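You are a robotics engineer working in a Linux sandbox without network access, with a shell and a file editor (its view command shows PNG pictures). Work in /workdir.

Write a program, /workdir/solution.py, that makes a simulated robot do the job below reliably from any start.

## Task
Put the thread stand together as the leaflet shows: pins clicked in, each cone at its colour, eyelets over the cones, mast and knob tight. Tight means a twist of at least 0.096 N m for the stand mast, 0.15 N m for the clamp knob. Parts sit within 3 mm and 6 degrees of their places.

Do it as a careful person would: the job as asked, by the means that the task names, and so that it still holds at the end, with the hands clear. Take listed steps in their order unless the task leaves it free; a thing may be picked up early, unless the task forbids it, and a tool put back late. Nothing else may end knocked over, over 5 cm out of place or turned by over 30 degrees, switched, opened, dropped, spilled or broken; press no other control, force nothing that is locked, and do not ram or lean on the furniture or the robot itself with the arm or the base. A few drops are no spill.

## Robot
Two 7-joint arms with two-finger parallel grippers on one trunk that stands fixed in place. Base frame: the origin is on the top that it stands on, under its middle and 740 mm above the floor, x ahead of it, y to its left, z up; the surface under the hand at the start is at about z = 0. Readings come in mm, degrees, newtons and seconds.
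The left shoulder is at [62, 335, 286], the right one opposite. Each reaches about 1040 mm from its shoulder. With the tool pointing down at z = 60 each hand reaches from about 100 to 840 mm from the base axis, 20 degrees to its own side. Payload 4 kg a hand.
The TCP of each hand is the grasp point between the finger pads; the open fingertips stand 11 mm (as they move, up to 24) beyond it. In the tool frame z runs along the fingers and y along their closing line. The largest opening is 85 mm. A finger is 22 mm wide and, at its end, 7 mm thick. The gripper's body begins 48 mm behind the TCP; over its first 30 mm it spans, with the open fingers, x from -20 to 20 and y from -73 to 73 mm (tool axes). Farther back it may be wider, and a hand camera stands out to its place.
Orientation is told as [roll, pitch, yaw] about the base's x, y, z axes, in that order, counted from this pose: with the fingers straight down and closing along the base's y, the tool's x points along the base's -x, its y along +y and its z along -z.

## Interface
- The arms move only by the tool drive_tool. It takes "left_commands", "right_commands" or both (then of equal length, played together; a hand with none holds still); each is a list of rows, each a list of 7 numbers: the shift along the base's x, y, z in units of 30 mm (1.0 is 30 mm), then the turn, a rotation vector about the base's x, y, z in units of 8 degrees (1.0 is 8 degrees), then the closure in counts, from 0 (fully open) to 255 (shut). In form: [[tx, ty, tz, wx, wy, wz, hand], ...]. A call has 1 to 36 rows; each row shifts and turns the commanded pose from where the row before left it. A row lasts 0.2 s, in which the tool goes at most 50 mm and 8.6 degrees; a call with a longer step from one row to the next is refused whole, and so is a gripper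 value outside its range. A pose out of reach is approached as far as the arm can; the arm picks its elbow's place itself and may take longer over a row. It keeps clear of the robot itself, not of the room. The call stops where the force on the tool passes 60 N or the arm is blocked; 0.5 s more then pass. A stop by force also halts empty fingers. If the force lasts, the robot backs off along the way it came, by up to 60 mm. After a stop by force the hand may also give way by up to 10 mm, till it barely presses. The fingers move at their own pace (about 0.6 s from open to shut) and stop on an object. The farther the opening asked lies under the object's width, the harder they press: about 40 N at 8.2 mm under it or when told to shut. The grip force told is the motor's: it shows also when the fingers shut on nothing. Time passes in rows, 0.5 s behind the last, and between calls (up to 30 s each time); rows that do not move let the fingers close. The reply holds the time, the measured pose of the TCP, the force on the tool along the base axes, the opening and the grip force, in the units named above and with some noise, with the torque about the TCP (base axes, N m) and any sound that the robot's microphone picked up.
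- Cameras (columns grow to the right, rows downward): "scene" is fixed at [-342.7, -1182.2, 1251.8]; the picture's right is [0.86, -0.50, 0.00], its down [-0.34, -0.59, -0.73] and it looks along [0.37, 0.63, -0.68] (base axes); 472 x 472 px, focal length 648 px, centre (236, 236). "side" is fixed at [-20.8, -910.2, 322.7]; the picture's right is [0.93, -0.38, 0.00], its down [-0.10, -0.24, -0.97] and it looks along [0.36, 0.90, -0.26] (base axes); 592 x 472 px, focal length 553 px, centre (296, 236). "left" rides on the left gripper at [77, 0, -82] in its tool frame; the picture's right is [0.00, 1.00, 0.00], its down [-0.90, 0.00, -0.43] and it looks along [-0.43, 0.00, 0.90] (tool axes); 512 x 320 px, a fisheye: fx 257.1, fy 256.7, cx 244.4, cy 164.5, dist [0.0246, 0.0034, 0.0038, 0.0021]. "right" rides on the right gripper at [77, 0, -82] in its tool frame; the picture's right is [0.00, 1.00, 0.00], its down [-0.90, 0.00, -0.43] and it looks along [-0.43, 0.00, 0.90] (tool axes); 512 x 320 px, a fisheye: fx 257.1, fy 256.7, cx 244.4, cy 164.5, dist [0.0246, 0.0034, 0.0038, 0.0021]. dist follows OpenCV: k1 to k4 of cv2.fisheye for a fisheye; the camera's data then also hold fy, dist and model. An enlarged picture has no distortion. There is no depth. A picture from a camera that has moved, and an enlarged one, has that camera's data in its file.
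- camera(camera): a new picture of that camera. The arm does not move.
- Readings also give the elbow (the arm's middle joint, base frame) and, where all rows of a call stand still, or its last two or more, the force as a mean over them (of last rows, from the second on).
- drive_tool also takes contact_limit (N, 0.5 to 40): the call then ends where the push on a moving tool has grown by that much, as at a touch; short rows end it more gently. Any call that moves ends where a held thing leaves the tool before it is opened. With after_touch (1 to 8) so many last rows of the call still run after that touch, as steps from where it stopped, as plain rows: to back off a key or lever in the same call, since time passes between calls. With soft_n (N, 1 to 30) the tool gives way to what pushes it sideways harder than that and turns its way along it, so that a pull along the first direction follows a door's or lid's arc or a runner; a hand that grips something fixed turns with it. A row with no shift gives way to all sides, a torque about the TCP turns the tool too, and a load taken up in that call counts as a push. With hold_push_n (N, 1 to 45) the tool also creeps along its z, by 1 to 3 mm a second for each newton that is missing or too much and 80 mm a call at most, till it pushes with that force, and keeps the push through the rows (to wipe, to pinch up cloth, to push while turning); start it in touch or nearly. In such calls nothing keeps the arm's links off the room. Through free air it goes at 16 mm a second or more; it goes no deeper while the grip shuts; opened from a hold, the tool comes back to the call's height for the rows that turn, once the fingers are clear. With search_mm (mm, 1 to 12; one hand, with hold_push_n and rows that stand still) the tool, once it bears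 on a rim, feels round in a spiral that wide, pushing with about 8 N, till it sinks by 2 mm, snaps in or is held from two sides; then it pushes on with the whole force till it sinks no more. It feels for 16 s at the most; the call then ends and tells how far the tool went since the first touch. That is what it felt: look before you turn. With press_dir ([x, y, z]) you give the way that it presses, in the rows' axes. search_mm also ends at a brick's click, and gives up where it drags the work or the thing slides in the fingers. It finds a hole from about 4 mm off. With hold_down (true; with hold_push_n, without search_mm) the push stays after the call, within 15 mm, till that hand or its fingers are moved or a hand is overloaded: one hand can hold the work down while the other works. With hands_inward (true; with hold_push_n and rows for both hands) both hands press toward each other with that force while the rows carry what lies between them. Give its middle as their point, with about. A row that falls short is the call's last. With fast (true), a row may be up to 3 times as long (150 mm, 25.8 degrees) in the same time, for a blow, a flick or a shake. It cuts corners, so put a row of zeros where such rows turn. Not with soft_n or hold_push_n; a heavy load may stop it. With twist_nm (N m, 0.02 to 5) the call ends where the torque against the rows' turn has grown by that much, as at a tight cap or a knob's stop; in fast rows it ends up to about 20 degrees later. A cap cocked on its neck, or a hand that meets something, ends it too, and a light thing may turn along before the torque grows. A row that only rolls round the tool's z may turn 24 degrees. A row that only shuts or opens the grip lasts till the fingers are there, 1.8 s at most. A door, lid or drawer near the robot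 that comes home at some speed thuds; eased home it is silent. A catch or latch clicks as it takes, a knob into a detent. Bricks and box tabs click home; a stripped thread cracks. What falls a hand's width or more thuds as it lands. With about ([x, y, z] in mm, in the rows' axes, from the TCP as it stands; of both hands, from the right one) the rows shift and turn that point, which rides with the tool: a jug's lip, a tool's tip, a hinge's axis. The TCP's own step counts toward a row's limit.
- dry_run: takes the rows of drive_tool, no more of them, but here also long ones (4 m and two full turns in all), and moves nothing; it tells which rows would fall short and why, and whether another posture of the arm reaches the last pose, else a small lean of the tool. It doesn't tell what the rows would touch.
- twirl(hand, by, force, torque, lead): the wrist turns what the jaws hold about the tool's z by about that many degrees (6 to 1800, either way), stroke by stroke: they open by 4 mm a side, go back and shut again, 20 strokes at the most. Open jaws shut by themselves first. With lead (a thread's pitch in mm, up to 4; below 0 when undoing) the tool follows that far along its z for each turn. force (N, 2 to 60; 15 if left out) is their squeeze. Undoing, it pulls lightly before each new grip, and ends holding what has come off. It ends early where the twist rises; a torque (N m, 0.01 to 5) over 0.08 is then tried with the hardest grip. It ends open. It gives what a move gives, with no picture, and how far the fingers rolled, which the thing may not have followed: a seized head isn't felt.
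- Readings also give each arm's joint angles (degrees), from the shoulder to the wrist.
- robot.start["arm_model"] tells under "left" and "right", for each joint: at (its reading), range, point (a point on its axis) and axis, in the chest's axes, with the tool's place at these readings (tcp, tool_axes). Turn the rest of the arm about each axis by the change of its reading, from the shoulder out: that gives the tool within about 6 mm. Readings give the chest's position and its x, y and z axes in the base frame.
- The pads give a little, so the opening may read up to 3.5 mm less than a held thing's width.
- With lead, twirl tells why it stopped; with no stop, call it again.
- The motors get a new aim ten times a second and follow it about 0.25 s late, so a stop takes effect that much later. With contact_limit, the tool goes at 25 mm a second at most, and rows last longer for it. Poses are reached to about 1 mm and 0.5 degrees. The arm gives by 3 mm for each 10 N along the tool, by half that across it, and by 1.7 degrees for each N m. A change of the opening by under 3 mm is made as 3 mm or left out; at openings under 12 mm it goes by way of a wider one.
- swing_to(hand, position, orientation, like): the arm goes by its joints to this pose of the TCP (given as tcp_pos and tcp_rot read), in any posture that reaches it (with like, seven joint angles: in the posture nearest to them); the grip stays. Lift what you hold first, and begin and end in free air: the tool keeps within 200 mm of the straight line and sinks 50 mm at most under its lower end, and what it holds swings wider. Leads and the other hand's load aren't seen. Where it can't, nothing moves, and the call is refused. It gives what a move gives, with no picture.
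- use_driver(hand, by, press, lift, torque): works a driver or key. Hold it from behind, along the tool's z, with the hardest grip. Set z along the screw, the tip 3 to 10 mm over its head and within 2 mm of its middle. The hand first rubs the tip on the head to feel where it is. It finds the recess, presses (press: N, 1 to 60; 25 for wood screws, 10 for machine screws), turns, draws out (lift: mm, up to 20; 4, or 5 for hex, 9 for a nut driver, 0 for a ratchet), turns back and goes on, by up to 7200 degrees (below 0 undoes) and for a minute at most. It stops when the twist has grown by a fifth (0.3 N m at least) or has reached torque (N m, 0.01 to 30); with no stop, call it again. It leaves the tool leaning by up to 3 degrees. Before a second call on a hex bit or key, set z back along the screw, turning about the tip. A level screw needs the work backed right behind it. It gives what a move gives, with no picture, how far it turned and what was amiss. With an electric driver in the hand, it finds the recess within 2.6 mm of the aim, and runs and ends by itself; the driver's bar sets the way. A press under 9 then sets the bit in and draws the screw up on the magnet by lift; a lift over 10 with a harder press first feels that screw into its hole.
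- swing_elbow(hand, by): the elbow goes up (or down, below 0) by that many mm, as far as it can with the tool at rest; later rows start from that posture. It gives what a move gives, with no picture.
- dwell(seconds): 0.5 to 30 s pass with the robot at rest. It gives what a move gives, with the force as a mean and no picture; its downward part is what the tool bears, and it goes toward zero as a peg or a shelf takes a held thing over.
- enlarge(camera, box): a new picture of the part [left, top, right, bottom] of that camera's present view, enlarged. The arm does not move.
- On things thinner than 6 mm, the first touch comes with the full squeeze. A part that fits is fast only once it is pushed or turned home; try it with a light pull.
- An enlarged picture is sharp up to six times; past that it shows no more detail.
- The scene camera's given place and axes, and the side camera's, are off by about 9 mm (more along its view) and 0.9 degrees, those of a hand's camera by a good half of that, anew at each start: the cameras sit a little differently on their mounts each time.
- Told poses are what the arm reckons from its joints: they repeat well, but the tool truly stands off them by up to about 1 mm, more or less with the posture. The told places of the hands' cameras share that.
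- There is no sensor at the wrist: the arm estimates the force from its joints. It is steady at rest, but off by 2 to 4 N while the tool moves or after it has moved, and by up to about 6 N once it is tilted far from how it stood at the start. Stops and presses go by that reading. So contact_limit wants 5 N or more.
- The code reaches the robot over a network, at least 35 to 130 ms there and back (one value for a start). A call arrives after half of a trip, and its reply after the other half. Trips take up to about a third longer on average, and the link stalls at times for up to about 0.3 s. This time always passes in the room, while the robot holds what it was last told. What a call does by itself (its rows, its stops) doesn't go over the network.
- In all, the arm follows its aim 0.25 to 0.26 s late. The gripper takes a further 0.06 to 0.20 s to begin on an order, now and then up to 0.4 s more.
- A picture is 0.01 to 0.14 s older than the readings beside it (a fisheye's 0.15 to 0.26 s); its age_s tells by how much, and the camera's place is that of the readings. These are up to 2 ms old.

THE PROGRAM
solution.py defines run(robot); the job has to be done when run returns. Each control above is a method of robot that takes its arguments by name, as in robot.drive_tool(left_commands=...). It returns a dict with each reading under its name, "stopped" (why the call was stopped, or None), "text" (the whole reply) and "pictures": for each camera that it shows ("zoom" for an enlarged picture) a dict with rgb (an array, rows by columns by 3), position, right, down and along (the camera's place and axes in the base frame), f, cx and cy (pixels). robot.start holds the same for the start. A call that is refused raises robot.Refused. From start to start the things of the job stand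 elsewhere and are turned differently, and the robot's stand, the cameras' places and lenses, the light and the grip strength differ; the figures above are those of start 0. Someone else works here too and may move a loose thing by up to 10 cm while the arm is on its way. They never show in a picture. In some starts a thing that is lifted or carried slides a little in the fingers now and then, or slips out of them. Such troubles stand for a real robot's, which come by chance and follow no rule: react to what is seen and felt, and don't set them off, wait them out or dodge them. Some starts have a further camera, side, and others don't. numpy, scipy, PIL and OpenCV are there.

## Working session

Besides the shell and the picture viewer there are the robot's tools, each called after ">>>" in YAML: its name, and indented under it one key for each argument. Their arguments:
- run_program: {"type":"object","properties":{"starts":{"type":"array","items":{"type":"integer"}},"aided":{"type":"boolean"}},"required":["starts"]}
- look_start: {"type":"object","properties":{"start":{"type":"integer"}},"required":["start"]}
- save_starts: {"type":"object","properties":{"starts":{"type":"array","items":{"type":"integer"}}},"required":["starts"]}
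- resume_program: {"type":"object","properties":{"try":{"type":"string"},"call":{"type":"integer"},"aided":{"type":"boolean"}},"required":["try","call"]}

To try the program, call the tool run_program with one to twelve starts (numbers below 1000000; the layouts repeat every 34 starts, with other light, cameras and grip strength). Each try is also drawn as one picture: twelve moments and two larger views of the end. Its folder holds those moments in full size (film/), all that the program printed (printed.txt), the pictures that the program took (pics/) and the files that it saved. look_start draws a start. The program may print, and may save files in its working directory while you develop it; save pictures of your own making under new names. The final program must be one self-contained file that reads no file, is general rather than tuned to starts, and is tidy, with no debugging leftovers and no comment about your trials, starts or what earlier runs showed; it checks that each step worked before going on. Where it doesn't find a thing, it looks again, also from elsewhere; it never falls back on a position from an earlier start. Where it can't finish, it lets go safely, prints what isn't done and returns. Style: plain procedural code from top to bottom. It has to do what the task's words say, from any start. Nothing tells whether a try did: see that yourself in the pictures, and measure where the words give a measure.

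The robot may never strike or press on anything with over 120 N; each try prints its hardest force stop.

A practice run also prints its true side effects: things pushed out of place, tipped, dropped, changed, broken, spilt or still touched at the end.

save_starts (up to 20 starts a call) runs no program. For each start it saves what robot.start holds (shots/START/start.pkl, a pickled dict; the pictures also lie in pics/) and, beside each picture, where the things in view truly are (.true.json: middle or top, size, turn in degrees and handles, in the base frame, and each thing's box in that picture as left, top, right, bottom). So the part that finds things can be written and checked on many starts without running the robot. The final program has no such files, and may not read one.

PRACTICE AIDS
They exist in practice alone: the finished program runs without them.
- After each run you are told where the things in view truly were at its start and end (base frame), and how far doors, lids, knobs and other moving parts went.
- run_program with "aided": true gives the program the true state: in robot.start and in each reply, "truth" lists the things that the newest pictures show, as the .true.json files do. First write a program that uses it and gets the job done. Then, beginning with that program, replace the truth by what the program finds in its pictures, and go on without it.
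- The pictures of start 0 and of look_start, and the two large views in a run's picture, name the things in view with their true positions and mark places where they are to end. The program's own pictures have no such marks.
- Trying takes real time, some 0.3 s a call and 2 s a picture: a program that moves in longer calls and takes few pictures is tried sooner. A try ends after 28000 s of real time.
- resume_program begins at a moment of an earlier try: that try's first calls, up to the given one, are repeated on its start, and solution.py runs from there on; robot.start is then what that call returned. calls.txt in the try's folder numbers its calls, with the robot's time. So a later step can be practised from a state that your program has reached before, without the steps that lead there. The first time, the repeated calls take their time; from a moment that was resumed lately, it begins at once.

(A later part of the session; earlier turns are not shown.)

```bash
cd /workdir && cat src/35_shapes.py src/40_calibrate.py src/45_table.py
```

```text
def base_edges():
    edges = [line([-152, y, 20], [152, y, 20], 5) for y in (-44, 72)]
    edges += [line([x, -31, 20], [x, 59, 20], 4) for x in (-165, 165)]
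    edges += [circle([x, y, 20], 13, 6, start, 90)
              for x, y, start in ((152, 59, 0), (-152, 59, 90), (-152, -31, 180), (152, -31, 270))]
    for x in SEATS:
        edges += [circle([x, 0, 20], 4.5, 32), line([x - 15, -33, 20], [x + 15, -33, 20], 2)]
        edges += [line([x + side, -34, 20], [x + side, -43, 20], 1.5) for side in (-16, 16)]
    return np.vstack(edges)


def bar_edges():
    """The guide bar's top edges, about the hub's axis."""
    edges = [circle([0, 0, 9.7], 3.4, 32), circle([0, 0, 9.7], 13, 40, -55, 290)]
    for side in (-1, 1):
        edges += [line([7 * side, -36, 9.7], [7 * side, -13, 9.7], 2),
                  line([9 * side, -37.7, 9.7], [128 * side, -37.7, 9.7], 5),
                  line([0, -47.8, 9.7], [28 * side, -47.8, 9.7], 4),
                  line([52 * side, -47.8, 9.7], [108 * side, -47.8, 9.7], 5)]
    for x in SEATS:
        edges += [circle([x, -56, 8], 8.5, 28, 120, 300), circle([x, -56, 8], 3.5, 20)]
    return np.vstack(edges)


def frame_edges(corners, spacing):
    return np.vstack([line(a, b, spacing) for a, b in zip(corners, corners[1:] + corners[:1])])


def box_points(low, high, spacing=8.0):
    steps = [np.linspace(a, b, 1 + math.ceil((b - a) / spacing)) for a, b in zip(low, high)]
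    return np.stack(np.meshgrid(*steps), axis=-1).reshape(-1, 3)


def ring(radius, height, count=12):
    return circle([0, 0, height], radius, count)[:, :3]


def turned_part(profile, rings, patches=(), tilts=()):
    """A part made by turning a profile of (radius, height) pairs about its upright axis, and the tilts it can rest at."""
    radii, heights = np.array(profile, float).T
    levels = np.linspace(heights[0], heights[-1], 2 + int(heights[-1] / 8))
    solid = [ring(r, z, 4 + 2 * int(0.35 * r)) for r, z in zip(np.interp(levels, heights, radii), levels)]
    solid += [ring(radii[-1] / 2, heights[-1], 6), ring(radii[0] / 3, 0, 6), heights[-1] * UP]
    return {"round": True, "profile": profile, "rings": rings, "patches": patches, "tilts": tilts, "solid": np.vstack(solid),
            "blocks": np.array([[0, 0, 0, 0, 0, heights[-1], radii.max()]])}


def boxy_part(edges, boxes, patches):
    return {"edges": edges, "patches": patches, "tilts": (0,), "solid": np.vstack([box_points(*box) for box in boxes]),
            "blocks": np.array([[*low, *high, 0.0] for low, high in boxes])}


def leaning(points):
    """Points on the leaflet's easel, given as if it stood upright."""
    return points + 0.6 * points[:, 2:] * [0, 1, 0]


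def thread_cone(colour):
    return turned_part([(27, 0), (27.3, 8), (20.4, 92), (12.4, 98.5), (11.8, 108)], [(11.8, 108), (7.4, 108)],
                       [(colour, ring(14, 20)), (colour, ring(12, 50)), ("wood", ring(38, 0))], (0, 95, 80))


def steel(length):
    return [(material, line([0, 0, 4], [0, 0, length - 4], length / 14)[:, :3]) for material in ("grey", "dark")]


SEATS = (-120.0, -40.0, 40.0, 120.0)
COLOURS = ("red", "green", "yellow", "blue")
RACK_PINS = (0.0, 45.0, 90.0, 135.0)
RACK_MAST = 195.0
SHAPES = {
    "base": boxy_part(base_edges(), [([-165, -44, 12], [165, 72, 20]), ([-4, 52, 20], [4, 60, 34])],
                      [("white", box_points([-150, -20, 20], [150, 60, 20], 40)),
                       ("wood", frame_edges([[-177, -56, 0], [177, -56, 0], [177, 84, 0], [-177, 84, 0]], 25)[:, :3]),
                       ("coloured", np.vstack([box_points([x - 8, -38, 20], [x + 8, -38, 20]) for x in SEATS]))]),
    "leaflet": {"edges": frame_edges([[-219, 2, 3], [219, 2, 3], [219, 153, 255], [-219, 153, 255]], 8),
                "solid": np.vstack([leaning(box_points([-219, 0, 0], [219, 0, 255], 10)),
                                    box_points([-215, 20, 4], [215, 200, 4], 15), box_points([-130, 170, 0], [130, 170, 240], 20)]),
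                "patches": [("grey", leaning(box_points([-205, 0, 15], [205, 0, 15], 30))),
                            ("grey", leaning(box_points([-205, 0, 80], [205, 0, 240], 85))),
                            ("wood", box_points([-205, -12, 0], [205, -12, 0], 30)),
                            ("wood", box_points([-232, 0, 0], [-232, 60, 0], 20)),
                            ("wood", box_points([232, 0, 0], [232, 60, 0], 20))]},
    "rack": boxy_part(np.vstack([frame_edges([[-25, -20, 30], [225, -20, 30], [225, 20, 30], [-25, 20, 30]], 4)]),
                      [([-25, -20, 0], [225, 20, 30]), ([-50, -12, 0], [250, 12, 5])],
                      [("rack", box_points([-15, -11, 30], [215, 11, 30], 22)),
                       ("wood", box_points([-15, -32, 0], [215, 32, 0], 64)),
                       ("dark", np.array([[RACK_MAST, 0, 184]])), ("grey", np.array([[-37, 0, 0], [237, 0, 0]]))]),
    "bar": boxy_part(bar_edges(), [([-130, -65, 2], [130, -38, 10]), ([-13, -38, 2], [13, 13, 10])],
                     [("dark", box_points([-120, -43, 9], [120, -43, 9], 20)), ("dark", box_points([0, -30, 9], [0, 6, 9])),
                      ("wood", np.array([[x, y, 0] for x in (-90, -70, -22, 22, 70, 90) for y in (-58, -27)]))]),
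    "pad": turned_part([(28, 0), (29, 1), (29, 8), (28, 9)], [(4.5, 9), (29, 8)],
                       [("dark", ring(12, 9)), ("dark", ring(23, 9)), ("wood", ring(37, 0))], (0, 20, 38, 75)),
    "knob": turned_part([(12.8, 0), (12.8, 16.5)], [], [("dark", ring(7, 9)), ("wood", ring(21, 0))], (0, 90)),
    "insert": turned_part([(17, 0), (17, 12), (12.5, 40), (9, 44)], [(4.5, 44)],
                          [("white", ring(9, 20)), ("white", ring(6, 30)), ("wood", ring(26, 0))], (0, 99, 180)),
    "pin": turned_part([(3, 0), (4, 1), (4, 99), (3, 100)], [(3, 100)], steel(100), (90, 78)),
    "mast": turned_part([(8, 0), (8, 160), (8.35, 160.1), (8.35, 196), (8, 196.1), (8, 200), (3, 200.1), (3, 221), (2.1, 222)],
                        [(8.35, 160.1), (8.35, 196), (8, 200), (2.1, 222)], steel(200), (90, 83, 97)),
    **{colour + " cone": thread_cone(colour) for colour in COLOURS},
}
SHAPES["rack"]["bears"] = [("pin", np.array([x, 0, 6.0])) for x in RACK_PINS] + [("mast", np.array([RACK_MAST, 0, 6.0]))]
for plain in ("leaflet", "rack", "bar", "base"):
    SHAPES[plain]["plainness"] = 0.7
ON_TABLE = np.eye(6)[[0, 1]]
TURNING_ON_TABLE = np.eye(6)[[0, 1, 5]]
BASE_TOP = 20.0


def fit_mount(job, hand, pictures, base):
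    """Correct how the hand's camera sits, so that all its pictures agree on one base.

    Gives that base and the mean miss of its outline in pixels."""
    shape, sights = SHAPES["base"], []
    for picture in pictures:
        pose, share = refine_pose(job, [picture], shape, base, TURNING_ON_TABLE)
        if share < 0.8:
            along = np.r_[picture["along"], 0, 0, 0]
            for width, count in ((24.0, 13), (6.0, 9)):
                shifts, turns = np.linspace(-width, width, count), np.linspace(-width, width, 5) / 6.0
                pose = search_pose(job, [picture], shape, base if width > 6 else pose, np.vstack([TURNING_ON_TABLE, along]),
                                   [shifts, shifts, turns, 6.0 * turns])
        pose, share = refine_pose(job, [picture], shape, pose, np.eye(6), reach=4.0)
        camera = camera_of(picture, job["mount"][hand])
        points = visible_edges(picture, camera, shape, pose, ())[::4, :3]
        if share > 0.5:
            sights.append((picture, points, project(camera, out_of(pose, points))))
    if not sights:
        return base, np.inf

    def misses(values):
        pose = nudged(base, values[6:] @ TURNING_ON_TABLE)
        found = [project(camera_of(picture, values[:6]), out_of(pose, points)) - pixels for picture, points, pixels in sights]
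        return np.concatenate([np.vstack(found).ravel(), values[:6] / [3.0, 3.0, 6.0, 0.3, 0.3, 0.3]])

    fit = least_squares(misses, np.r_[job["mount"][hand], 0, 0, 0], loss="soft_l1")
    job["mount"][hand] = fit.x[:6]
    return nudged(base, fit.x[6:] @ TURNING_ON_TABLE), np.abs(fit.fun[:-6]).mean() * len(pictures) / len(sights)


def ramp(values, start, end):
    return np.clip((values - start) / (end - start), 0.0, 1.0)


def tints(picture):
    """Per pixel, compared with the wooden top: how much redder, bluer and brighter it is, as logarithms."""
    logs = np.log(cv2.GaussianBlur(picture["rgb"].astype(np.float32), (0, 0), 0.8) + 6.0)
    redder, bluer, brighter = logs[..., 0] - logs[..., 1], logs[..., 2] - logs[..., 1], logs[..., 1]
    wood = np.abs(redder - bluer - np.percentile(redder - bluer, 90)) < 0.15
    redder, bluer, brighter = (v - np.median(v[wood]) for v in (redder, bluer, brighter))
    wood = ((np.abs(redder) < 0.08) & (np.abs(bluer) < 0.08) & (brighter > -0.9)).astype(np.float32)
    total, weight = (cv2.GaussianBlur(cv2.resize(v, None, fx=0.125, fy=0.125, interpolation=cv2.INTER_AREA), (0, 0), 4.0)
                     for v in (wood * brighter, wood))
    return redder, bluer, brighter - cv2.resize(total / (weight + 1e-4), wood.shape[::-1])


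def materials(picture):
    """For each kind of surface, how much each pixel looks like it."""
    redder, bluer, brighter = tints(picture)
    maps = {"red": ramp(redder, 0.3, 0.55), "green": ramp(-redder, 0.25, 0.4) * ramp(bluer, 0.25, 0.1),
            "yellow": ramp(-bluer, 0.2, 0.35) * ramp(redder, -0.25, -0.1), "blue": ramp(bluer, 0.45, 0.6)}
    maps["coloured"] = np.max(list(maps.values()), axis=0)
    maps["grey"] = np.maximum(ramp(bluer - redder, 0.1, 0.28), ramp(brighter, -0.8, -1.2)) * (1.0 - maps["coloured"])
    maps["white"] = maps["grey"] * ramp(brighter, -0.35, -0.1)
    maps["dark"] = maps["grey"] * ramp(brighter, -0.15, -0.35)
    maps["wood"] = 1.0 - np.maximum(maps["grey"], maps["coloured"])
    size = int(0.18 * picture["f"])
    maps["shaded"] = maps["grey"] * ramp(cv2.morphologyEx(brighter, cv2.MORPH_BLACKHAT, np.ones((size, size), np.uint8)), 0.04, 0.14)
    maps["bare"] = maps["wood"] + maps["white"]
    maps["rack"] = maps["wood"] * ramp(redder - bluer - 0.3 * brighter, 0.05, 0.16)
    return maps


def blank(mask, camera, points, margin, whole=False):
    """Blank out some points in a camera's mask with a margin in mm: each by itself, or all that lies between them."""
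    points = points[(points - camera["place"]) @ camera["axes"][:, 2] > 10.0]
    radii = margin * camera["focus"][0] / np.linalg.norm(points - camera["place"], axis=1)
    spots = np.c_[project(camera, points), radii].clip(-9000, 9000).round().astype(np.int32)
    for u, v, radius in spots.tolist():
        cv2.circle(mask, (u, v), radius, 0.0, -1)
    if whole and len(spots):
        cv2.fillConvexPoly(mask, cv2.convexHull(spots[:, :2].copy()), 0.0)


def table_view(job, pictures, low, high, known=None):
    """What the pictures show of a stretch of the table, to be laid onto a grid.

    The fingers are left out. So are, if given, the points of known things, and then also the robot and what is beyond the table."""
    x, y = np.meshgrid(np.arange(low[0], high[0], CELL), np.arange(low[1], high[1], CELL), indexing="ij")
    sights = []
    for picture in pictures:
        camera, clear = camera_of(picture, job["mount"][picture["hand"]]), np.ones(picture["rgb"].shape[:2], np.float32)
        blank(clear, camera, out_of(picture["tool"], np.vstack([box_points(*box, 4.0) for box in gripper_boxes(picture["opening"])])), 3.5)
        if known is not None:
            blank(clear, camera, known, 6.0)
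            for part in trunk_parts(job):
                blank(clear, camera, part, 10.0, whole=True)
            for normal, level in job["edges"]:
                blank(clear, camera, box_points([level + 8.0, -900, 0], [level + 56.0, 900, 0], 16.0) @ turn([0, 0, heading(normal)]).T, 14.0)
        clear[[0, -1]] = clear[:, [0, -1]] = 0.0
        sights.append({"camera": camera, "clear": clear, "maps": materials(picture), "pixels": {}})
    return {"pictures": pictures, "grid": np.stack([x, y, 0.0 * x], axis=-1), "sights": sights, "layers": {}}


def layer(view, material, height):
    """Over the grid: how far the pictures agree on the material at that height. One sight of wood shows it is empty."""
    if (material, height) not in view["layers"]:
        seen = []
        for sight in view["sights"]:
            if height not in sight["pixels"]:
                sight["pixels"][height] = project(sight["camera"], view["grid"] + height * UP).astype(np.float32)
            maps = [sight["maps"][material], sight["maps"]["wood"], np.ones_like(sight["clear"])]
            seen.append(sample(np.dstack(maps) * sight["clear"][..., None], sight["pixels"][height]))
        like, wood, count = np.sum(seen, axis=0).transpose(2, 0, 1)
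        if material in ("wood", "bare"):
            share = np.max(seen, axis=0)[..., 0]
        else:
            share = like / (0.7 * like + (0.7 if material == "rack" else 2.0) * np.abs(wood - like * (material == "rack"))
                            + 0.3 * count + 0.2)
        view["layers"][material, height] = share
    return view["layers"][material, height]


def match(view, patches, yaw):
    """Over the grid: how well a shape's patches of material are met with the shape resting there."""
    rows, columns = view["grid"].shape[:2]
    score = np.ones((rows, columns), np.float32)
    for material, points in patches:
        total = np.zeros_like(score)
        for x, y, z in points @ turn([0, 0, yaw]).T:
            i, j = round(x / CELL), round(y / CELL)
            if abs(i) < rows and abs(j) < columns:
                moved = layer(view, material, 4 * round(z / 4))[max(i, 0):rows + min(i, 0), max(j, 0):columns + min(j, 0)]
                total[max(-i, 0):rows - max(i, 0), max(-j, 0):columns - max(j, 0)] += moved
        score *= 0.05 + total / len(points)
    return score ** (1.0 / len(patches))


def stance(shape, tilt, floor):
    """A shape's pose when it rests at a tilt with its middle over the origin, and the patches that it shows then."""
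    if tilt == 0 and floor == 0:
        return upright(0, 0), shape["patches"]
    solid = shape["solid"] @ turn([0, tilt, 0]).T
    low, high = solid.min(axis=0), solid.max(axis=0)
    pose = (np.r_[-(low + high)[:2] / 2.0, floor - low[2]], turn([0, tilt, 0]))
    x, y = (high - low)[:2] / 2.0 + 9.0
    border = frame_edges([[-x, -y, floor], [x, -y, floor], [x, y, floor], [-x, y, floor]], 20)[:, :3]
    patches = [("shaded" if floor and material == "white" else material, out_of(pose, points)) for material, points in shape["patches"]]
    return pose, [patch for patch in patches if patch[0] != "wood"] + [("bare", border)]


def floor_under(job, points):
    """The height of what a thing would rest on at the points: the base's top or the table."""
    beside = np.abs(into(job["base"]["pose"], points) - [0.0, 14.0, 0.0]) - [165.0, 58.0, np.inf]
    return BASE_TOP * (beside.max(axis=-1) < 0.0)


def free_cells(job, view, shape, taken, floor, margin):
    """The cells of the grid at which a shape could rest on this floor, within the table's edges and away from points already taken."""
    grid, taken = view["grid"], taken[(taken[:, 2] > floor + 2.0) & (taken[:, 2] < floor + 60.0)]
    free = (floor_under(job, grid) > 0.0 if floor else np.ones(grid.shape[:2])).astype(np.uint8)
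    for normal, level in job["edges"]:
        free[grid @ normal > level - margin] = 0
    for i, j in np.unique(np.round((taken[:, :2] - grid[0, 0, :2]) / CELL).astype(int), axis=0).tolist():
        cv2.circle(free, (j, i), min(3, round(shape["solid"][:, 0].max() / CELL)), 0, -1)
    return free


def likely_places(view, patches, yaws, free):
    """The few poses on free cells at which the patches are best met, with their scores."""
    scores = np.array([match(view, patches, yaw) for yaw in yaws])
    best, places = scores.max(axis=0), []
    for _ in range(4):
        i, j = np.unravel_index((best * free).argmax(), best.shape)
        places.append(((view["grid"][i, j], turn([0, 0, yaws[scores[:, i, j].argmax()]])), float(best[i, j] * free[i, j])))
        cv2.circle(free, (int(j), int(i)), 6, 0, -1)
    return [(pose, score) for pose, score in places if score > max(0.7 * places[0][1], 0.1)]


def middle_of(shape, pose):
    solid = out_of(pose, shape["solid"])
    return (solid.min(axis=0) + solid.max(axis=0)) / 2.0


def fit_on_table(job, pictures, shape, pose, width, screens=()):
    """Seek the shape's edges within a width round a pose and fit them. Gives the pose and the share of edges met."""
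    freedoms, grids = ON_TABLE, [np.linspace(-width, width, 21)] * 2
    if "round" not in shape or abs(pose[1][2, 2]) < 0.99:
        swing = math.degrees(width / max(np.ptp(shape["solid"], axis=0).max() / 2.0, 30.0))
        freedoms = np.vstack([ON_TABLE, about(UP, middle_of(shape, pose), pose)])
        grids = [np.linspace(-width, width, 13)] * 2 + [np.linspace(-swing, swing, 9)]
    pose = search_pose(job, pictures, shape, pose, freedoms, grids, screens)
    return refine_pose(job, pictures, shape, pose, freedoms, screens, 0.3 + width / 5.0)


def fit_freely(job, pictures, shape, pose, width, screens=()):
    """The same, but where that leaves many edges unmet, the shape may also lean or lie higher."""
    level = fit_on_table(job, pictures, shape, pose, width, screens)
    free = level
    for reach in (7.0, 4.0) if level[1] < 0.8 else ():
        free = refine_pose(job, pictures, shape, free[0], np.eye(6), screens, reach)
    sunk = min(0.0, out_of(free[0], shape["solid"])[:, 2].min())
    return max(level, (shifted(free[0], -sunk * UP), 0.85 * free[1]), key=lambda entry: entry[1])


def spot(job, view, kind, taken, fallen=False):
    """Where a thing of this kind stands or, if it may have fallen, lies. Gives the pose and how sure that is (0 to 1)."""
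    shape, found = SHAPES[kind], [(None, 0.0)]
    for tilt, floor in itertools.product(shape["tilts"], (0.0, BASE_TOP)) if fallen else [(0, 0.0)]:
        resting, patches = stance(shape, tilt, floor)
        yaws = [0.0] if "round" in shape and tilt % 180 == 0 else np.arange(-180.0, 180.0, 3.0)
        for place, score in likely_places(view, patches, yaws, free_cells(job, view, shape, taken, floor, 22.0 if fallen else -30.0)):
            for end_over_end in (0.0, 180.0) if tilt % 180 else (0.0,):
                pose = joined(place, joined(upright(0, 0, 0, end_over_end), resting))
                pose, share = (fit_freely if fallen else fit_on_table)(job, view["pictures"], shape, pose, 15.0 if "cone" in kind else 9.0)
                found.append((pose, score * share / shape.get("plainness", 1.0)))
    return max(found, key=lambda entry: entry[1])


CELL = 4.0
```

```bash
cd /workdir && cat src/50_space.py src/55_moves.py
```

```text
def pose_of(job, thing):
    """A thing's pose in the base frame. It is kept relative to what bears it: the table, the stand or a hand."""
    if thing["on"] in HANDS:
        return joined(tool_pose(job, thing["on"]), thing["pose"])
    if thing["on"] == "stand":
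        return joined(job["base"]["pose"], thing["pose"])
    return thing["pose"]


def seated(job, seat=None):
    """What is on the stand, or at one of its seats."""
    return [thing for thing in job["things"] if thing["on"] == "stand"
            and (seat is None or np.linalg.norm(thing["pose"][0][:2] - seat[:2]) < 10.0)]


def held_by(job, hand):
    return next((thing for thing in job["things"] if thing["on"] == hand), None)


def other(hand):
    return HANDS[hand == "left"]


def tube(start, end, radius):
    """Points on the skin of a rod."""
    axis = line(start, end, 20.0)
    across = np.linalg.svd(axis[:1, 3:])[2][1:]
    return (axis[:, None, :3] + ring(radius, 0, 4 + int(radius / 4))[:, :2] @ across).reshape(-1, 3)


def trunk_parts(job):
    """Points of the robot's own post and of the columns of its arms."""
    post = [tube([0, 0, 0], [0, 0, 75], 52), box_points([-105, -35, 75], [85, 35, 110], 12), tube([15, 0, 110], [-215, 0, 900], 26)]
    return post + [tube(shoulder * [1, 1, 0], shoulder + 50 * UP, 48) for shoulder in job["shoulder"].values()]


def arm_points(job, hand, pose, elbow):
    wrist = pose[0] - WRIST * pose[1][:, 2]
    corners = np.vstack([box_points(block[:3], block[3:6], 25) for block in hand_blocks(85.0)])
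    return np.vstack([out_of(pose, corners), tube(pose[0] - 75 * pose[1][:, 2], wrist, 44),
                      tube(wrist, elbow, 46), tube(elbow, job["shoulder"][hand], 48)])


def obstacles(job, without=(), arm=None):
    """Points of all that stands about, but for some things, and with an arm where it is now."""
    parts = [out_of(pose_of(job, thing), SHAPES[thing["kind"]]["solid"]) for thing in job["things"]
             if thing["on"] in ("table", "rack", "stand") and not any(thing is left_out for left_out in without)]
    if arm:
        parts.append(arm_points(job, arm, tool_pose(job, arm), np.array(job["now"][arm + "_elbow"])))
    return np.vstack(parts + trunk_parts(job))


def hand_blocks(opening):
    """The hand in the tool's frame, one block a row: low corner, high corner and a radius added round the z axis."""
    behind = [[-54, -16, -118, -30, 16, -82, 0], [0, 0, -140, 0, 0, -75, 38], [40, -14, -116, 101, 14, -80, 0],
              [0, -46, -163, 81, 46, -139, 0], [0, 0, -355, 0, 0, -139, 45]]
    return np.vstack([np.pad(gripper_boxes(opening).reshape(-1, 6), [(0, 0), (0, 1)]), behind])


def gap_to_blocks(blocks, points):
    """The least distance from the points to the blocks, up to 60 mm."""
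    low, high = (blocks[:, :3] - blocks[:, 6:]).min(axis=0), (blocks[:, 3:6] + blocks[:, 6:]).max(axis=0)
    points = points[((points > low - 60.0) & (points < high + 60.0)).all(axis=1)][:, None]
    beyond = np.maximum(np.maximum(blocks[:, :3] - points, points - blocks[:, 3:6]), 0.0)
    aside = np.maximum(np.hypot(beyond[..., 0], beyond[..., 1]) - blocks[:, 6], 0.0)
    return float(np.hypot(aside, beyond[..., 2]).min(initial=60.0))


def clearance(job, pose, opening, points, load=None, floor=0.0):
    """How far the hand and its load keep from the points, the walls and (but for the fingertips) the floor under them."""
    blocks = hand_blocks(opening)
    gap = gap_to_blocks(blocks, into(pose, points))
    if load:
        gap = min(gap, gap_to_blocks(SHAPES[load["kind"]]["blocks"], into(joined(pose, load["pose"]), points)))
    for normal, level in [(-UP, -floor), *job["walls"]]:
        way = normal @ pose[1]
        far = np.maximum(blocks[2:, :3] * way, blocks[2:, 3:6] * way).sum(axis=1) + blocks[2:, 6] * math.hypot(*way[:2])
        gap = min(gap, level - normal @ pose[0] - far.max())
    return gap


def posture(job, hand, pose):
    """The arm with its elbow on top: its joint angles, the elbow's place, and the slack (mm) to the limits of its reach.

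    With the wrist straight, or the tool leaning sideways, the elbow may swing round: it has to be clear of the walls there too."""
    shoulder = job["shoulder"][hand]
    span = pose[0] - WRIST * pose[1][:, 2] - shoulder
    reach, radius, bearing = np.linalg.norm(span), math.hypot(*span[:2]), heading(span)
    lift, fold = np.degrees(np.arccos(np.clip([(UPPER_ARM ** 2 + reach ** 2 - FOREARM ** 2) / (2 * UPPER_ARM * reach),
                                               (reach ** 2 - UPPER_ARM ** 2 - FOREARM ** 2) / (2 * UPPER_ARM * FOREARM)], -1, 1)))
    lean = heading([span[2], radius]) - lift
    hand_axes = (turn([0, 0, bearing]) @ turn([0, lean + fold, 0])).T @ pose[1]
    swivel = heading(hand_axes[:, 2])
    hand_axes = turn([0, 0, -swivel]) @ hand_axes
    bend = heading(hand_axes[[2, 0], 2])
    roll = wrap(heading((turn([0, -bend, 0]) @ hand_axes)[:, 0]) + 180.0)
    elbow = shoulder + UPPER_ARM * (turn([0, 0, bearing]) @ turn([0, lean, 0]))[:, 2]
    aside = unit(span * (span @ pose[1][:, 2]) / reach ** 2 - pose[1][:, 2])
    swung = shoulder + UPPER_ARM * (math.cos(math.radians(lift)) * span / reach + math.sin(math.radians(lift)) * aside)
    angles = min(110.0 - bend, bend - 12.0, 110.0 - abs(swivel), 145.0 - abs(roll), 150.0 - abs(bearing))
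    slack = min(reach - 252.0, 715.0 - reach, radius - 150.0, 3.0 * angles, *(level - normal @ swung - 70.0 for normal, level in job["walls"]))
    return np.array([-bearing, lean, 0.0, fold, swivel, bend, roll]), elbow, slack


def polar(job, hand, pose):
    """A tool pose as the arm's column sees it: the wrist's bearing, radius and height, then twist, pitch and roll."""
    wrist = pose[0] - WRIST * pose[1][:, 2]
    away = wrist - job["shoulder"][hand]
    yaw, pitch, roll = tool_angles(pose[1])
    return np.array([heading(away), math.hypot(*away[:2]), wrist[2], wrap(yaw - heading(away) - 180.0), pitch, roll])


def from_polar(job, hand, bearing, radius, height, twist=0.0, pitch=0.0, roll=0.0):
    axes = tool_axes(bearing + 180.0 + twist, pitch, roll)
    x, y = job["shoulder"][hand][:2] + radius * turn([0, 0, bearing])[:2, 0]
    return np.array([x, y, height]) + WRIST * axes[:, 2], axes


def arcs(job, hand, stops):
    """Poses a row apart through some polar stops: round the arm's column and never through the wrist's end stop."""
    poses = []
    for a, b in zip(stops, stops[1:]):
        span = np.abs(b - a)
        shift = np.linalg.norm([span[0] * (max(a[1], b[1]) + 100.0) / 57.3, span[1], span[2]]) + 2.0 * span[4]
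        count = math.ceil(max(shift / 38.0, (abs(b[0] + b[3] - a[0] - a[3]) + span[4] + span[5]) / 7.8) - 1e-3)
        poses += [from_polar(job, hand, *(a + (b - a) * k / count)) for k in range(1, count + 1)]
    return poses


def routes(job, hand, goal):
    """Ways to the goal: first the lowest that keep well clear of everything, then those that barely do."""
    start, load = aimed_pose(job, hand), held_by(job, hand)
    points, opening = obstacles(job, arm=other(hand)), job["now"][hand + "_opening"]
    a, b = polar(job, hand, start), polar(job, hand, goal)
    wanted = min(32.0, *(clearance(job, pose, opening, points, load) for pose in (start, goal))) - 2.0
    tightest = min(0.0, posture(job, hand, start)[2], posture(job, hand, goal)[2]) - 4.0
    narrow = []
    for height in [None, *np.arange(min(a[2], b[2]), 900.0, 35.0)]:
        for radius in [None] if height is None else [None, 330.0, 470.0]:
            stops = [a, b]
            if height is not None:
                widest = np.interp(height, [300.0, 500.0, 600.0, 700.0, 800.0, 900.0], [710.0, 660.0, 570.0, 470.0, 340.0, 160.0])
                tops = [np.r_[stop[0], min(stop[1], widest), height, stop[3:]] for stop in (a, b)]
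                middles = [np.r_[top[0], min(radius, widest), top[2:]] for top in tops] if radius else []
                stops = [a, tops[0], *middles, tops[1], b]
            poses, gap = arcs(job, hand, stops) or [goal], 60.0
            for pose in poses:
                gap = min(gap, clearance(job, pose, opening, points, load) if posture(job, hand, pose)[2] > tightest else -99.0)
                if gap < min(wanted, 6.0):
                    break
            if gap >= wanted:
                yield poses
            elif gap >= min(wanted, 6.0):
                narrow.append((gap, poses))
    yield from (poses for _, poses in sorted(narrow, key=lambda entry: -entry[0]))


def strain(job, hand, poses, opening, points, floor=0.0, limit=np.inf):
    """A cost for working at these poses: low where the arm is at ease and the hand has room, endless where it cannot."""
    postures = [posture(job, hand, pose) for pose in poses]
    if min(slack for _, _, slack in postures) < 0.0:
        return np.inf
    across = np.sign(job["shoulder"][hand][1])
    cost = max((joints[6] / 45.0) ** 2 + (joints[4] / 20.0) ** 2 + ((joints[3] - 95.0) / 30.0) ** 4 + (max(28.0 - joints[5], 0.0) / 5.0) ** 2
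               + (max(across * joints[0] - 55.0, 0.0) / 5.0) ** 2 for joints, _, _ in postures)
    for place, axes in job["shunned"][hand]:
        cost += max((np.linalg.norm(pose[0] - place) < 80.0) * (12.0 + 25.0 * (np.sum(pose[1] * axes) > 2.6)) for pose in poses)
    gap = 25.0
    for pose in poses:
        if cost + (25.0 - gap) ** 2 / 6.0 >= limit or gap < 3.0:
            break
        gap = min(gap, clearance(job, pose, opening, points, floor=floor))
    return cost + (25.0 - gap) ** 2 / 6.0 if gap >= 3.0 else np.inf


def easiest(job, hand, options, opening, points, floor=0.0, limit=np.inf):
    """Of some lists of poses, the one with the least strain (None if none stays under the limit), and that strain."""
    best = (None, limit)
    for poses in sorted(options, key=lambda poses: abs(polar(job, hand, poses[0])[3])):
        cost = strain(job, hand, poses, opening, points, floor, best[1])
        best = (poses, cost) if cost < best[1] else best
    return best


def check_hold(job, hand, reply):
    """Notice when what the hand held has gone. A pad is held so lightly that only a picture tells."""
    thing = held_by(job, hand)
    if thing is None:
        return
    pose = pose_of(job, thing)
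    if "left the tool" in (reply["stopped"] or ""):
        reply = drive(job, hand, [], still=REST)
    slack = reply[hand + "_opening"] < 3.0 or reply[hand + "_gripper_force"] < SLACK_GRIP
    if slack and (thing["kind"] != "pad" or measure_grip(job, hand) < 0.55):
        thing.update(pose=pose, on=None)
        set_opening(job, hand, grip_of(thing)["open"] - 4.0)
        raise Mishap(f"the {thing['kind']} slipped out of the {hand} hand")


def lead(job, hand, poses, **options):
    """Drive and check that it went through. Tells whether it ended early at a touch, where one was allowed."""
    for _ in range(4):
        reply = drive(job, hand, poses, **options)
        check_hold(job, hand, reply)
        if "left the tool" not in (reply["stopped"] or ""):
            break
        poses = poses[np.argmin([np.linalg.norm(pose[0] - tool_pose(job, hand)[0]) for pose in poses]):]
    if "contact_limit" in options:
        return bool(reply["stopped"])
    miss = relative(poses[-1], tool_pose(job, hand))
    if reply["stopped"] or max(np.linalg.norm(miss[0]), 100.0 * np.linalg.norm(miss[1] - np.eye(3))) > 6.0:
        job["shunned"][hand].append(poses[-1])
        raise Mishap(f"the {hand} hand did not get there: {reply['stopped'] or 'it fell short'}")
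    return False


def nudge(job, hand, shift, **options):
    return lead(job, hand, [shifted(aimed_pose(job, hand), shift)], **options)


def travel(job, hand, goal):
    """Go to a pose by a clear way, straight up first from a tight spot, and come to rest."""
    job["aim"][hand] = None
    start, points = tool_pose(job, hand), obstacles(job, arm=other(hand))
    rises = [rise for rise in np.arange(0.0, 161.0, 20.0) if rise == 0.0 or posture(job, hand, shifted(start, rise * UP))[2] > -10.0]
    gaps = [min(12.0, clearance(job, shifted(start, rise * UP), job["now"][hand + "_opening"], points, held_by(job, hand))) for rise in rises]
    if max(gaps) > gaps[0]:
        nudge(job, hand, rises[int(np.argmax(gaps))] * UP, step=10.0)
    poses = next((poses for poses in itertools.islice(routes(job, hand, goal), 8) if within_reach(job, hand, poses)), None)
    if poses is None:
        job["shunned"][hand].append(goal)
        raise Mishap(f"the {hand} hand has no clear way")
    lead(job, hand, poses, still=REST)


def settle(job, hand, pose, point=np.zeros(3), tolerance=0.5):
    """Bring a point of the tool, which is near the pose, exactly to where the pose puts it.

    The joints move in small steps, so the tool leans a trifle this way and that till it comes to rest there."""
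    target = out_of(pose, point)
    for count in range(20):
        miss = out_of(tool_pose(job, hand), point) - target
        if np.linalg.norm(miss[:2]) < tolerance + 0.025 * count and abs(miss[2]) < 0.7:
            return
        axes = turn(0.3 * turn([0, 0, 137.5 * count])[:, 0]) @ pose[1]
        job["aim"][hand] = shifted(aimed_pose(job, hand), miss / (count + 2.0))
        lead(job, hand, [(target - axes @ point, axes)], still=2)


def ease_arm(job, hand):
    """Bring an elbow that has wandered aside back on top, high above the table."""
    if abs(job["now"][hand + "_joint angles"][2]) > 28.0 and not held_by(job, hand):
        bearing = np.clip(polar(job, hand, aimed_pose(job, hand))[0], -20.0, 20.0)
        pose = from_polar(job, hand, bearing, 340.0, 740.0)
        make_room(job, hand, [pose])
        travel(job, hand, pose)
        joints = posture(job, hand, pose)[0] * job["mirror"][hand]
        call(job, "swing_to", hand=hand, position=pose[0].tolist(), orientation=list(tool_angles(pose[1])[::-1]), like=joints.tolist())
        job["aim"][hand] = None


def make_room(job, hand, poses):
    """Park the other hand where it is well clear of this arm at these poses."""
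    idle, here = other(hand), tool_pose(job, other(hand))
    busy = cKDTree(np.vstack([arm_points(job, hand, pose, posture(job, hand, pose)[1]) for pose in poses]))
    outward = np.sign(job["shoulder"][idle][1])
    parks = [from_polar(job, idle, outward * bearing, 290.0, 780.0) for bearing in (10.0, 35.0, 60.0, 85.0, 0.0)]
    parks = [pose for pose in parks if clearance(job, pose, 85.0, obstacles(job, arm=hand)) > 25.0]
    arms = [arm_points(job, idle, pose, posture(job, idle, pose)[1]) for pose in parks]
    *crowding, now = (np.exp(-busy.query(points)[0] / 40.0).sum()
                      for points in arms + [arm_points(job, idle, here, np.array(job["now"][idle + "_elbow"]))])
    if parks and (here[0][2] < 400.0 or outward * polar(job, idle, here)[0] < -2.0 or now > 1.1 * min(crowding) + 0.6):
        travel(job, idle, next(pose for pose, crowd in zip(parks, crowding) if crowd < 1.05 * min(crowding) + 0.3))


REST = 4
SLACK_GRIP = 0.6
```

```bash
cd /workdir && cat src/60_search.py src/65_grip.py
```

```text
def screens_for(job, thing):
    """The turned parts near a thing that may hide some of it, and the wood round the foot of what stands in the rack."""
    place = pose_of(job, thing)[0]
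    screens = [(SHAPES[near["kind"]], pose_of(job, near)) for near in job["things"]
               if near is not thing and near["on"] and "round" in SHAPES[near["kind"]]
               and np.linalg.norm((pose_of(job, near)[0] - place)[:2]) < 250.0]
    return screens + [(RACK_WOOD, upright(*place[:2]))] * (thing["on"] == "rack")


def raise_hands(job):
    """Lift both hands, untwist the wrists and bring each in front of its own column."""
    for hand in HANDS:
        place, axes = tool_pose(job, hand)
        drive(job, hand, [(np.r_[place[:2], max(place[2], 430.0)], axes)])
    for hand in HANDS:
        place, axes = aimed_pose(job, hand)
        roll = (job["now"][hand + "_joint angles"] * job["mirror"][hand])[6]
        drive(job, hand, [(place, turn([0, 0, roll * k / 4]) @ axes) for k in (1, 2, 3)])
        drive(job, hand, arcs(job, hand, [polar(job, hand, aimed_pose(job, hand)), np.array([0.0, 300.0, 780.0, 0, 0, 0])]))


def empty_hands(job):
    """The hands that hold nothing, with their fingers set to open wide on the next move."""
    hands = [hand for hand in HANDS if not held_by(job, hand)]
    job["closure"].update(dict.fromkeys(hands, 0.0))
    return hands


def overview(job, variant):
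    """Pictures of the whole table from high above; each variant is taken from other places."""
    swing, twist = ((0.0, 0.0), (-14.0, 65.0), (-28.0, -65.0))[variant % 3]
    pictures = []
    for hand in empty_hands(job):
        ease_arm(job, hand)
        outward = np.sign(job["shoulder"][hand][1])
        poses = [from_polar(job, hand, outward * (bearing + swing), radius, 735.0, twist, pitch if variant % 3 == 0 else 0.0)
                 for bearing, radius, pitch in ((0, 300, 0), (0, 435, 20), (-28, 462, 20), (-55, 352, 0))]
        if variant % 3:
            poses = [from_polar(job, hand, outward * 25.0, 290.0, 700.0, twist)] + poses
        make_room(job, hand, poses)
        for pose in poses:
            if clearance(job, pose, 85.0, obstacles(job)) > 20.0:
                with contextlib.suppress(Mishap):
                    travel(job, hand, pose)
                    pictures.append(take_picture(job, hand))
    return pictures


def take_stock(job, view, things, least=0.55):
    """Seek the things in a view of the table. Those that are found stand on the table from then on."""
    for thing in things:
        thing["on"] = None
    for thing in things:
        pose, sure = spot(job, view, thing["kind"], obstacles(job))
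        if sure > least:
            thing.update(pose=pose, on="table")


def find_edges(job, view):
    """Note the table's edges as outward normals and distances. Beyond the far ones there may be walls."""
    wood = cv2.morphologyEx((layer(view, "wood", 0) > 0.7).astype(np.uint8), cv2.MORPH_OPEN, np.ones((7, 7), np.uint8))
    _, labels, sizes, _ = cv2.connectedComponentsWithStats(wood)
    top = view["grid"][labels == 1 + sizes[1:, cv2.CC_STAT_AREA].argmax()]
    slant = cv2.minAreaRect(top[:, :2].astype(np.float32))[2]
    job["edges"] = [(normal, (top @ normal).max()) for normal in (turn([0, 0, slant + 90 * k])[:, 0] for k in range(4))]
    job["walls"] = [(normal, level + 10.0) for normal, level in job["edges"] if level > 300.0 and normal[0] > -0.5]


def calibrate(job, hand):
    """Look at the base from many sides, near and far, to learn how this hand's camera sits."""
    base, pictures = job["base"], []
    middle, along = out_of(base["pose"], np.array([0, 14, 20.0])), base["pose"][1][:, 0]
    bearing = heading(middle - job["shoulder"][hand])
    views = [(middle + offset * along, tool_axes(bearing + 180.0 + twist, pitch), distance) for offset, twist, distance, pitch in (
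        (0, 0, 300, 0), (70, -80, 260, 0), (-70, -80, 160, 0), (0, 0, 150, 0), (0, 0, 200, -22), (70, 80, 160, 0), (-70, 80, 260, 0), (0, 0, 280, 15))]
    views = [(aim, (aim - distance * axes[:, 2], axes)) for aim, axes, distance in views]
    views = [(aim, pose) for aim, pose in views if posture(job, hand, pose)[2] > 0.0 and clearance(job, pose, 85.0, obstacles(job)) > 30.0]
    if len(views) < 3:
        raise Mishap(f"the {hand} hand cannot get a good look at the base")
    make_room(job, hand, [pose for _, pose in views])
    for aim, pose in views:
        travel(job, hand, pose)
        pictures.append(take_picture(job, hand, aim + np.outer([-60, 60], along), 70))
    pose = base["pose"]
    for count in (1, 3, len(pictures)):
        pose, miss = fit_mount(job, hand, pictures[:count], pose)
    if miss > 1.5:
        raise Mishap(f"the {hand} camera's pictures of the base do not agree")
    base["pose"] = pose


def mark_colours(view, base):
    """The colours of the base's marks, in the order of its seats."""
    cells = [(out_of(base, box_points([x - 8, -38.5, BASE_TOP], [x + 8, -38.5, BASE_TOP], 4.0)) - view["grid"][0, 0]) / CELL for x in SEATS]
    return max(itertools.permutations(COLOURS), key=lambda colours: sum(
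        sample(layer(view, colour, BASE_TOP), mark[None, :, 1::-1]).mean() for colour, mark in zip(colours, cells)))


def survey(job, variant):
    """Calibrate both cameras and find everything on the table."""
    pictures = overview(job, variant)
    fixtures = [thing for thing in job["things"] if thing["kind"] in ("base", "leaflet", "rack")]
    view = table_view(job, pictures, *TABLE_REACH)
    find_edges(job, view)
    take_stock(job, view, fixtures, 0.1)
    if job["base"]["on"] is None:
        raise Mishap("the base is not to be seen")
    for hand in HANDS[::-1]:
        calibrate(job, hand)
    view = table_view(job, pictures, *TABLE_REACH)
    find_edges(job, view)
    take_stock(job, view, [thing for thing in job["things"] if thing["kind"] not in ("pin", "mast")])
    if any(thing["on"] is None for thing in fixtures):
        raise Mishap("the base, the rack or the leaflet is not to be seen")
    job["colours"] = mark_colours(view, job["base"]["pose"])
    racked = [thing for thing in job["things"] if thing["kind"] in ("pin", "mast")]
    for thing, x in zip(racked, (*RACK_PINS, RACK_MAST)):
        home = joined(fixtures[2]["pose"], upright(x, 0, 6))
        thing.update(pose=home, home=home, on="rack")


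def look_round(job, point, reach):
    """A view of the table within some reach of a point, from up to three sides, with all that is known left out of it."""
    point, points, tours = point * [1.0, 1.0, 0.0], obstacles(job), []
    for hand in empty_hands(job):
        bearing, tour = heading(point - job["shoulder"][hand]), []
        for twist in (-95.0, 0.0, 95.0):
            turns = [turn([0, 0, bearing]) @ turn([0, -lean, 0]) @ tool_axes(180.0 + twist) for lean in (0.0, -15.0, 15.0, -30.0, 30.0)]
            options = [[(point + axes @ [aside, 0.0, -distance], axes)] for axes in turns for distance, aside in ((230, 50), (320, 60), (270, 0))]
            tour.append(easiest(job, hand, options, 85.0, points, limit=100.0))
        tours.append((sum(cost for _, cost in tour), hand, [poses[0] for poses, _ in tour if poses]))
    pictures = []
    for _, hand, poses in sorted(tours, key=lambda tour: tour[0]):
        for pose in poses if len(pictures) < 2 else []:
            with contextlib.suppress(Mishap):
                ease_arm(job, hand)
                make_room(job, hand, poses)
                travel(job, hand, pose)
                pictures.append(take_picture(job, hand, point + 15.0 * UP, reach))
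    return table_view(job, pictures, point - reach, point + reach, obstacles(job, [job["base"]])) if pictures else None


def seen_in_place(job, thing, view, seat):
    """Whether a missing thing is in its hole of the rack or at its seat after all. If so, it counts as being there."""
    guesses = [(thing["home"], "rack")] if "home" in thing else []
    guesses += [] if seat is None else [(joined(job["base"]["pose"], upright(*seat)), "stand")]
    for pose, on in guesses:
        if np.linalg.norm(view["grid"] - pose[0] * [1, 1, 0], axis=-1).min() < CELL:
            screens = screens_for(job, {"pose": pose, "on": "rack" if on == "rack" else None})
            found, share = fit_freely(job, view["pictures"], SHAPES[thing["kind"]], pose, 4.0, screens)
            if share > 0.55 and np.linalg.norm(found[0] - pose[0]) < 3.5:
                thing.update(pose=pose if on == "rack" else upright(*seat), on=on)
                return True
    return False


def seek_near(job, thing, point, seat=None):
    """Seek a thing round a point, and again more closely where it seems to lie. Gives its pose there and how sure that is.

    A place at which it was found before, but could not be taken, counts for less."""
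    kind, shape, found = thing["kind"], SHAPES[thing["kind"]], (None, 0.0)
    for reach in np.array([150.0, 50.0]) + np.ptp(shape["solid"], axis=0).max() / 2.0:
        view = look_round(job, point, reach)
        if view is None or seen_in_place(job, thing, view, seat):
            break
        rivals = [spot(job, view, kind, obstacles(job), kind != "base")]
        if found[0]:
            pose, share = fit_freely(job, view["pictures"], shape, found[0], 5.0)
            rivals.append((pose, min((found[1] + share) / 2.0, share)))
        found = max(rivals, key=lambda entry: entry[1])
        if found[1] < 0.15:
            break
        point = middle_of(shape, found[0])
        if found[1] > 0.85 and found[0][1][2, 2] > 0.999:
            break
    return found[0], found[1] * 0.75 ** sum(np.linalg.norm(point - place) < 15.0 for place in thing.get("finds", []))


def find_again(job, thing, seat=None):
    """Seek a thing that is not where it was: round its last place first, then all over the table from new places."""
    shape, fallen = SHAPES[thing["kind"]], thing["pose"] is not None and thing["kind"] != "base"
    finds = [(None, 0.0) if thing["pose"] is None else seek_near(job, thing, middle_of(shape, thing["pose"]), seat)]
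    for _ in range(2):
        if thing["on"] or max(sure for _, sure in finds) > FOUND:
            break
        job["overviews"] += 1
        view = table_view(job, overview(job, job["overviews"]), *TABLE_REACH, obstacles(job, [job["base"]]))
        taken = np.vstack([obstacles(job)] + [out_of(pose, shape["solid"]) for pose, sure in finds if sure > 0.15])
        for _ in range(2):
            pose, sure = spot(job, view, thing["kind"], taken, fallen)
            if sure < 0.2 or thing["on"] or finds[-1][1] > FOUND:
                break
            finds.append(seek_near(job, thing, middle_of(shape, pose)))
            taken = np.vstack([taken, out_of(pose, shape["solid"])])
    if thing["on"]:
        return
    pose, sure = max(finds, key=lambda entry: entry[1])
    if sure < 0.15:
        raise Mishap(f"the {thing['kind']} is not to be found")
    thing.update(pose=pose, on="table", finds=thing.get("finds", []) + [middle_of(shape, pose)])


def look_at(job, hand, thing, width, least):
    """Fit a resting thing in an enlarged picture. It counts as lost if too little of it is there."""
    shape, screens = SHAPES[thing["kind"]], screens_for(job, thing)
    picture = take_picture(job, hand, out_of(thing["pose"], shape["solid"]), width + 4.0)
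    pose, share = fit_on_table(job, [picture], shape, thing["pose"], width, screens)
    if share < least:
        thing["on"] = None
        raise Mishap(f"the {thing['kind']} is not where it was")
    if thing is job["base"] and share > 0.7:
        pose, _ = refine_pose(job, [picture], shape, pose, np.eye(6)[[0, 1, 2, 5]], screens, 1.5)
    thing["pose"] = pose


def find_ring(job, hand, centre, radius, width):
    """The middle of a level ring-shaped edge near a point, or None."""
    picture = take_picture(job, hand, centre, radius + width + 8.0)
    pose, share = fit_on_table(job, [picture], {"edges": circle([0, 0, 0], radius, 40), "round": True}, upright(*centre), width)
    return pose[0] if share > 0.6 else None


def confirm(job, hand, thing):
    """Check that a thing is at its seat. Gives its pose as seen, in the stand's frame."""
    shape, pose = SHAPES[thing["kind"]], pose_of(job, thing)
    picture = take_picture(job, hand, out_of(pose, shape["solid"]), 12.0)
    droops = (0.0, 8.5) if thing["kind"] == "bar" else (0.0,)
    seen, share = max((fit_freely(job, [picture], shape, joined(pose, (0.14 * droop * UP, turn([droop, 0, 0]))), 3.0, screens_for(job, thing))
                       for droop in droops), key=lambda entry: entry[1])
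    if share < 0.5:
        thing.update(pose=pose, on=None)
        raise Mishap(f"the {thing['kind']} is not to be seen at its seat")
    return relative(job["base"]["pose"], seen)


FOUND = 0.4
TABLE_REACH = ((-200.0, -720.0), (940.0, 720.0))
RACK_WOOD = {"profile": [(20, 0), (20, 32)]}


def fit_held(job, picture, kind, grip):
    """How a thing sits in the hand, also after sliding or tipping in the fingers, and the share of its edges met.

    Of two fits that meet as many edges, the one nearer to how it sat before is believed."""
    tool, shape = picture["tool"], SHAPES[kind]
    was, pinch = joined(tool, grip), out_of(tool, np.array([0.0, 0.0, 12.0]))
    across, aside, down = np.pad([np.cross(UP, tool[1][:, 1]), tool[1][:, 1], -UP], [(0, 0), (0, 3)])
    tips = [] if kind == "knob" else [about(axis, pinch, was) for axis in (tool[1][:, 1], np.cross(was[1][:, 2], tool[1][:, 1]))]
    swing, count = (2.4, 7) if kind != "bar" and was[1][2, 2] > 0.9 else (30.0, 31)
    sought = np.array([aside, down, across, *tips[:1]])
    grids = [np.linspace(-2.0, 2.0, 9), np.linspace(-2.0, 2.0, 7), [-2.0, 0.0, 2.0], np.linspace(-swing, swing, count)]
    best = (was, 0.0, -1.0)
    for slide in (None, *np.arange(0.0, 37.0, 4.0), -4.0, -8.0):
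        pose = was if slide is None else search_pose(job, [picture], shape, nudged(was, slide * down), sought, grids[:len(sought)])
        for freedoms in ([aside, down, *tips], [across, aside, down, *tips], [across, aside, down, *tips]):
            pose, share = refine_pose(job, [picture], shape, pose, np.array(freedoms), reach=1.5)
            strayed = (out_of(pose, into(was, pinch)) - pinch) @ across[:3]
            tipped = np.degrees(np.linalg.norm(pose[1][:, 2] - was[1][:, 2])) / swing
            belief = share + 0.04 * (across is freedoms[0]) - 0.008 * strayed ** 2 - 0.15 * tipped ** 2 - 0.04 * bool(slide)
            best = max(best, (pose, share, belief), key=lambda entry: entry[2])
        if best[1] > 0.87:
            break
    return relative(tool, best[0]), best[1]


def fit_held_pad(job, picture, grip):
    """The same for a felt pad, which the fingers squash and which tips easily between them."""
    tool, shape = picture["tool"], SHAPES["pad"]
    middle, closing = out_of(joined(tool, grip), 4.5 * UP), tool[1][:, 1]
    normal = unit(np.cross(np.cross(closing, (tool[1] @ grip[1])[:, 2]), closing))
    axes = np.stack([np.cross(closing, normal), closing * (picture["opening"] + 0.3) / 58.0, normal], axis=1)
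    grids = [np.linspace(-2.0, 2.0, 7), np.linspace(-4.0, 4.0, 11), np.linspace(-6.0, 6.0, 13), np.linspace(-6.0, 6.0, 5)]
    best = (None, 0.0, -1.0)
    for tipped in (None, 0.0, 14.0, -14.0, 28.0, -28.0, 42.0, -42.0):
        tipping = turn((tipped or 0.0) * closing)
        pose = (middle - 4.5 * tipping @ normal, tipping @ axes)
        freedoms = np.array([*np.pad([closing, np.cross(UP, closing), UP], [(0, 0), (0, 3)]), about(closing, middle, pose)])
        if tipped is not None:
            pose = search_pose(job, [picture], shape, pose, freedoms, grids)
        freedoms = np.pad(freedoms, [(0, 1), (0, 1)]) + np.diag([0, 0, 0, 0, 1.0], 2)[:5]
        for reach in (1.5, 1.0):
            pose, share = refine_pose(job, [picture], shape, pose, freedoms, reach=reach)
        best = max(best, (pose, share, share - 0.001 * abs(tipped or 0.0)), key=lambda entry: entry[2])
        if best[1] > 0.9:
            break
    return relative(tool, (best[0][0], unit(best[0][1].T).T)), best[1]


def measure_grip(job, hand):
    """Look how the held thing sits in the hand now. Gives the share of its edges that were met."""
    thing = held_by(job, hand)
    solid = out_of(pose_of(job, thing), SHAPES[thing["kind"]]["solid"])
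    picture = take_picture(job, hand, np.vstack([solid, solid - 20.0 * UP]), 8.0)
    grip, share = fit_held_pad(job, picture, thing["pose"]) if thing["kind"] == "pad" else fit_held(job, picture, thing["kind"], thing["pose"])
    if share > 0.55:
        thing["pose"] = grip
    return share
```

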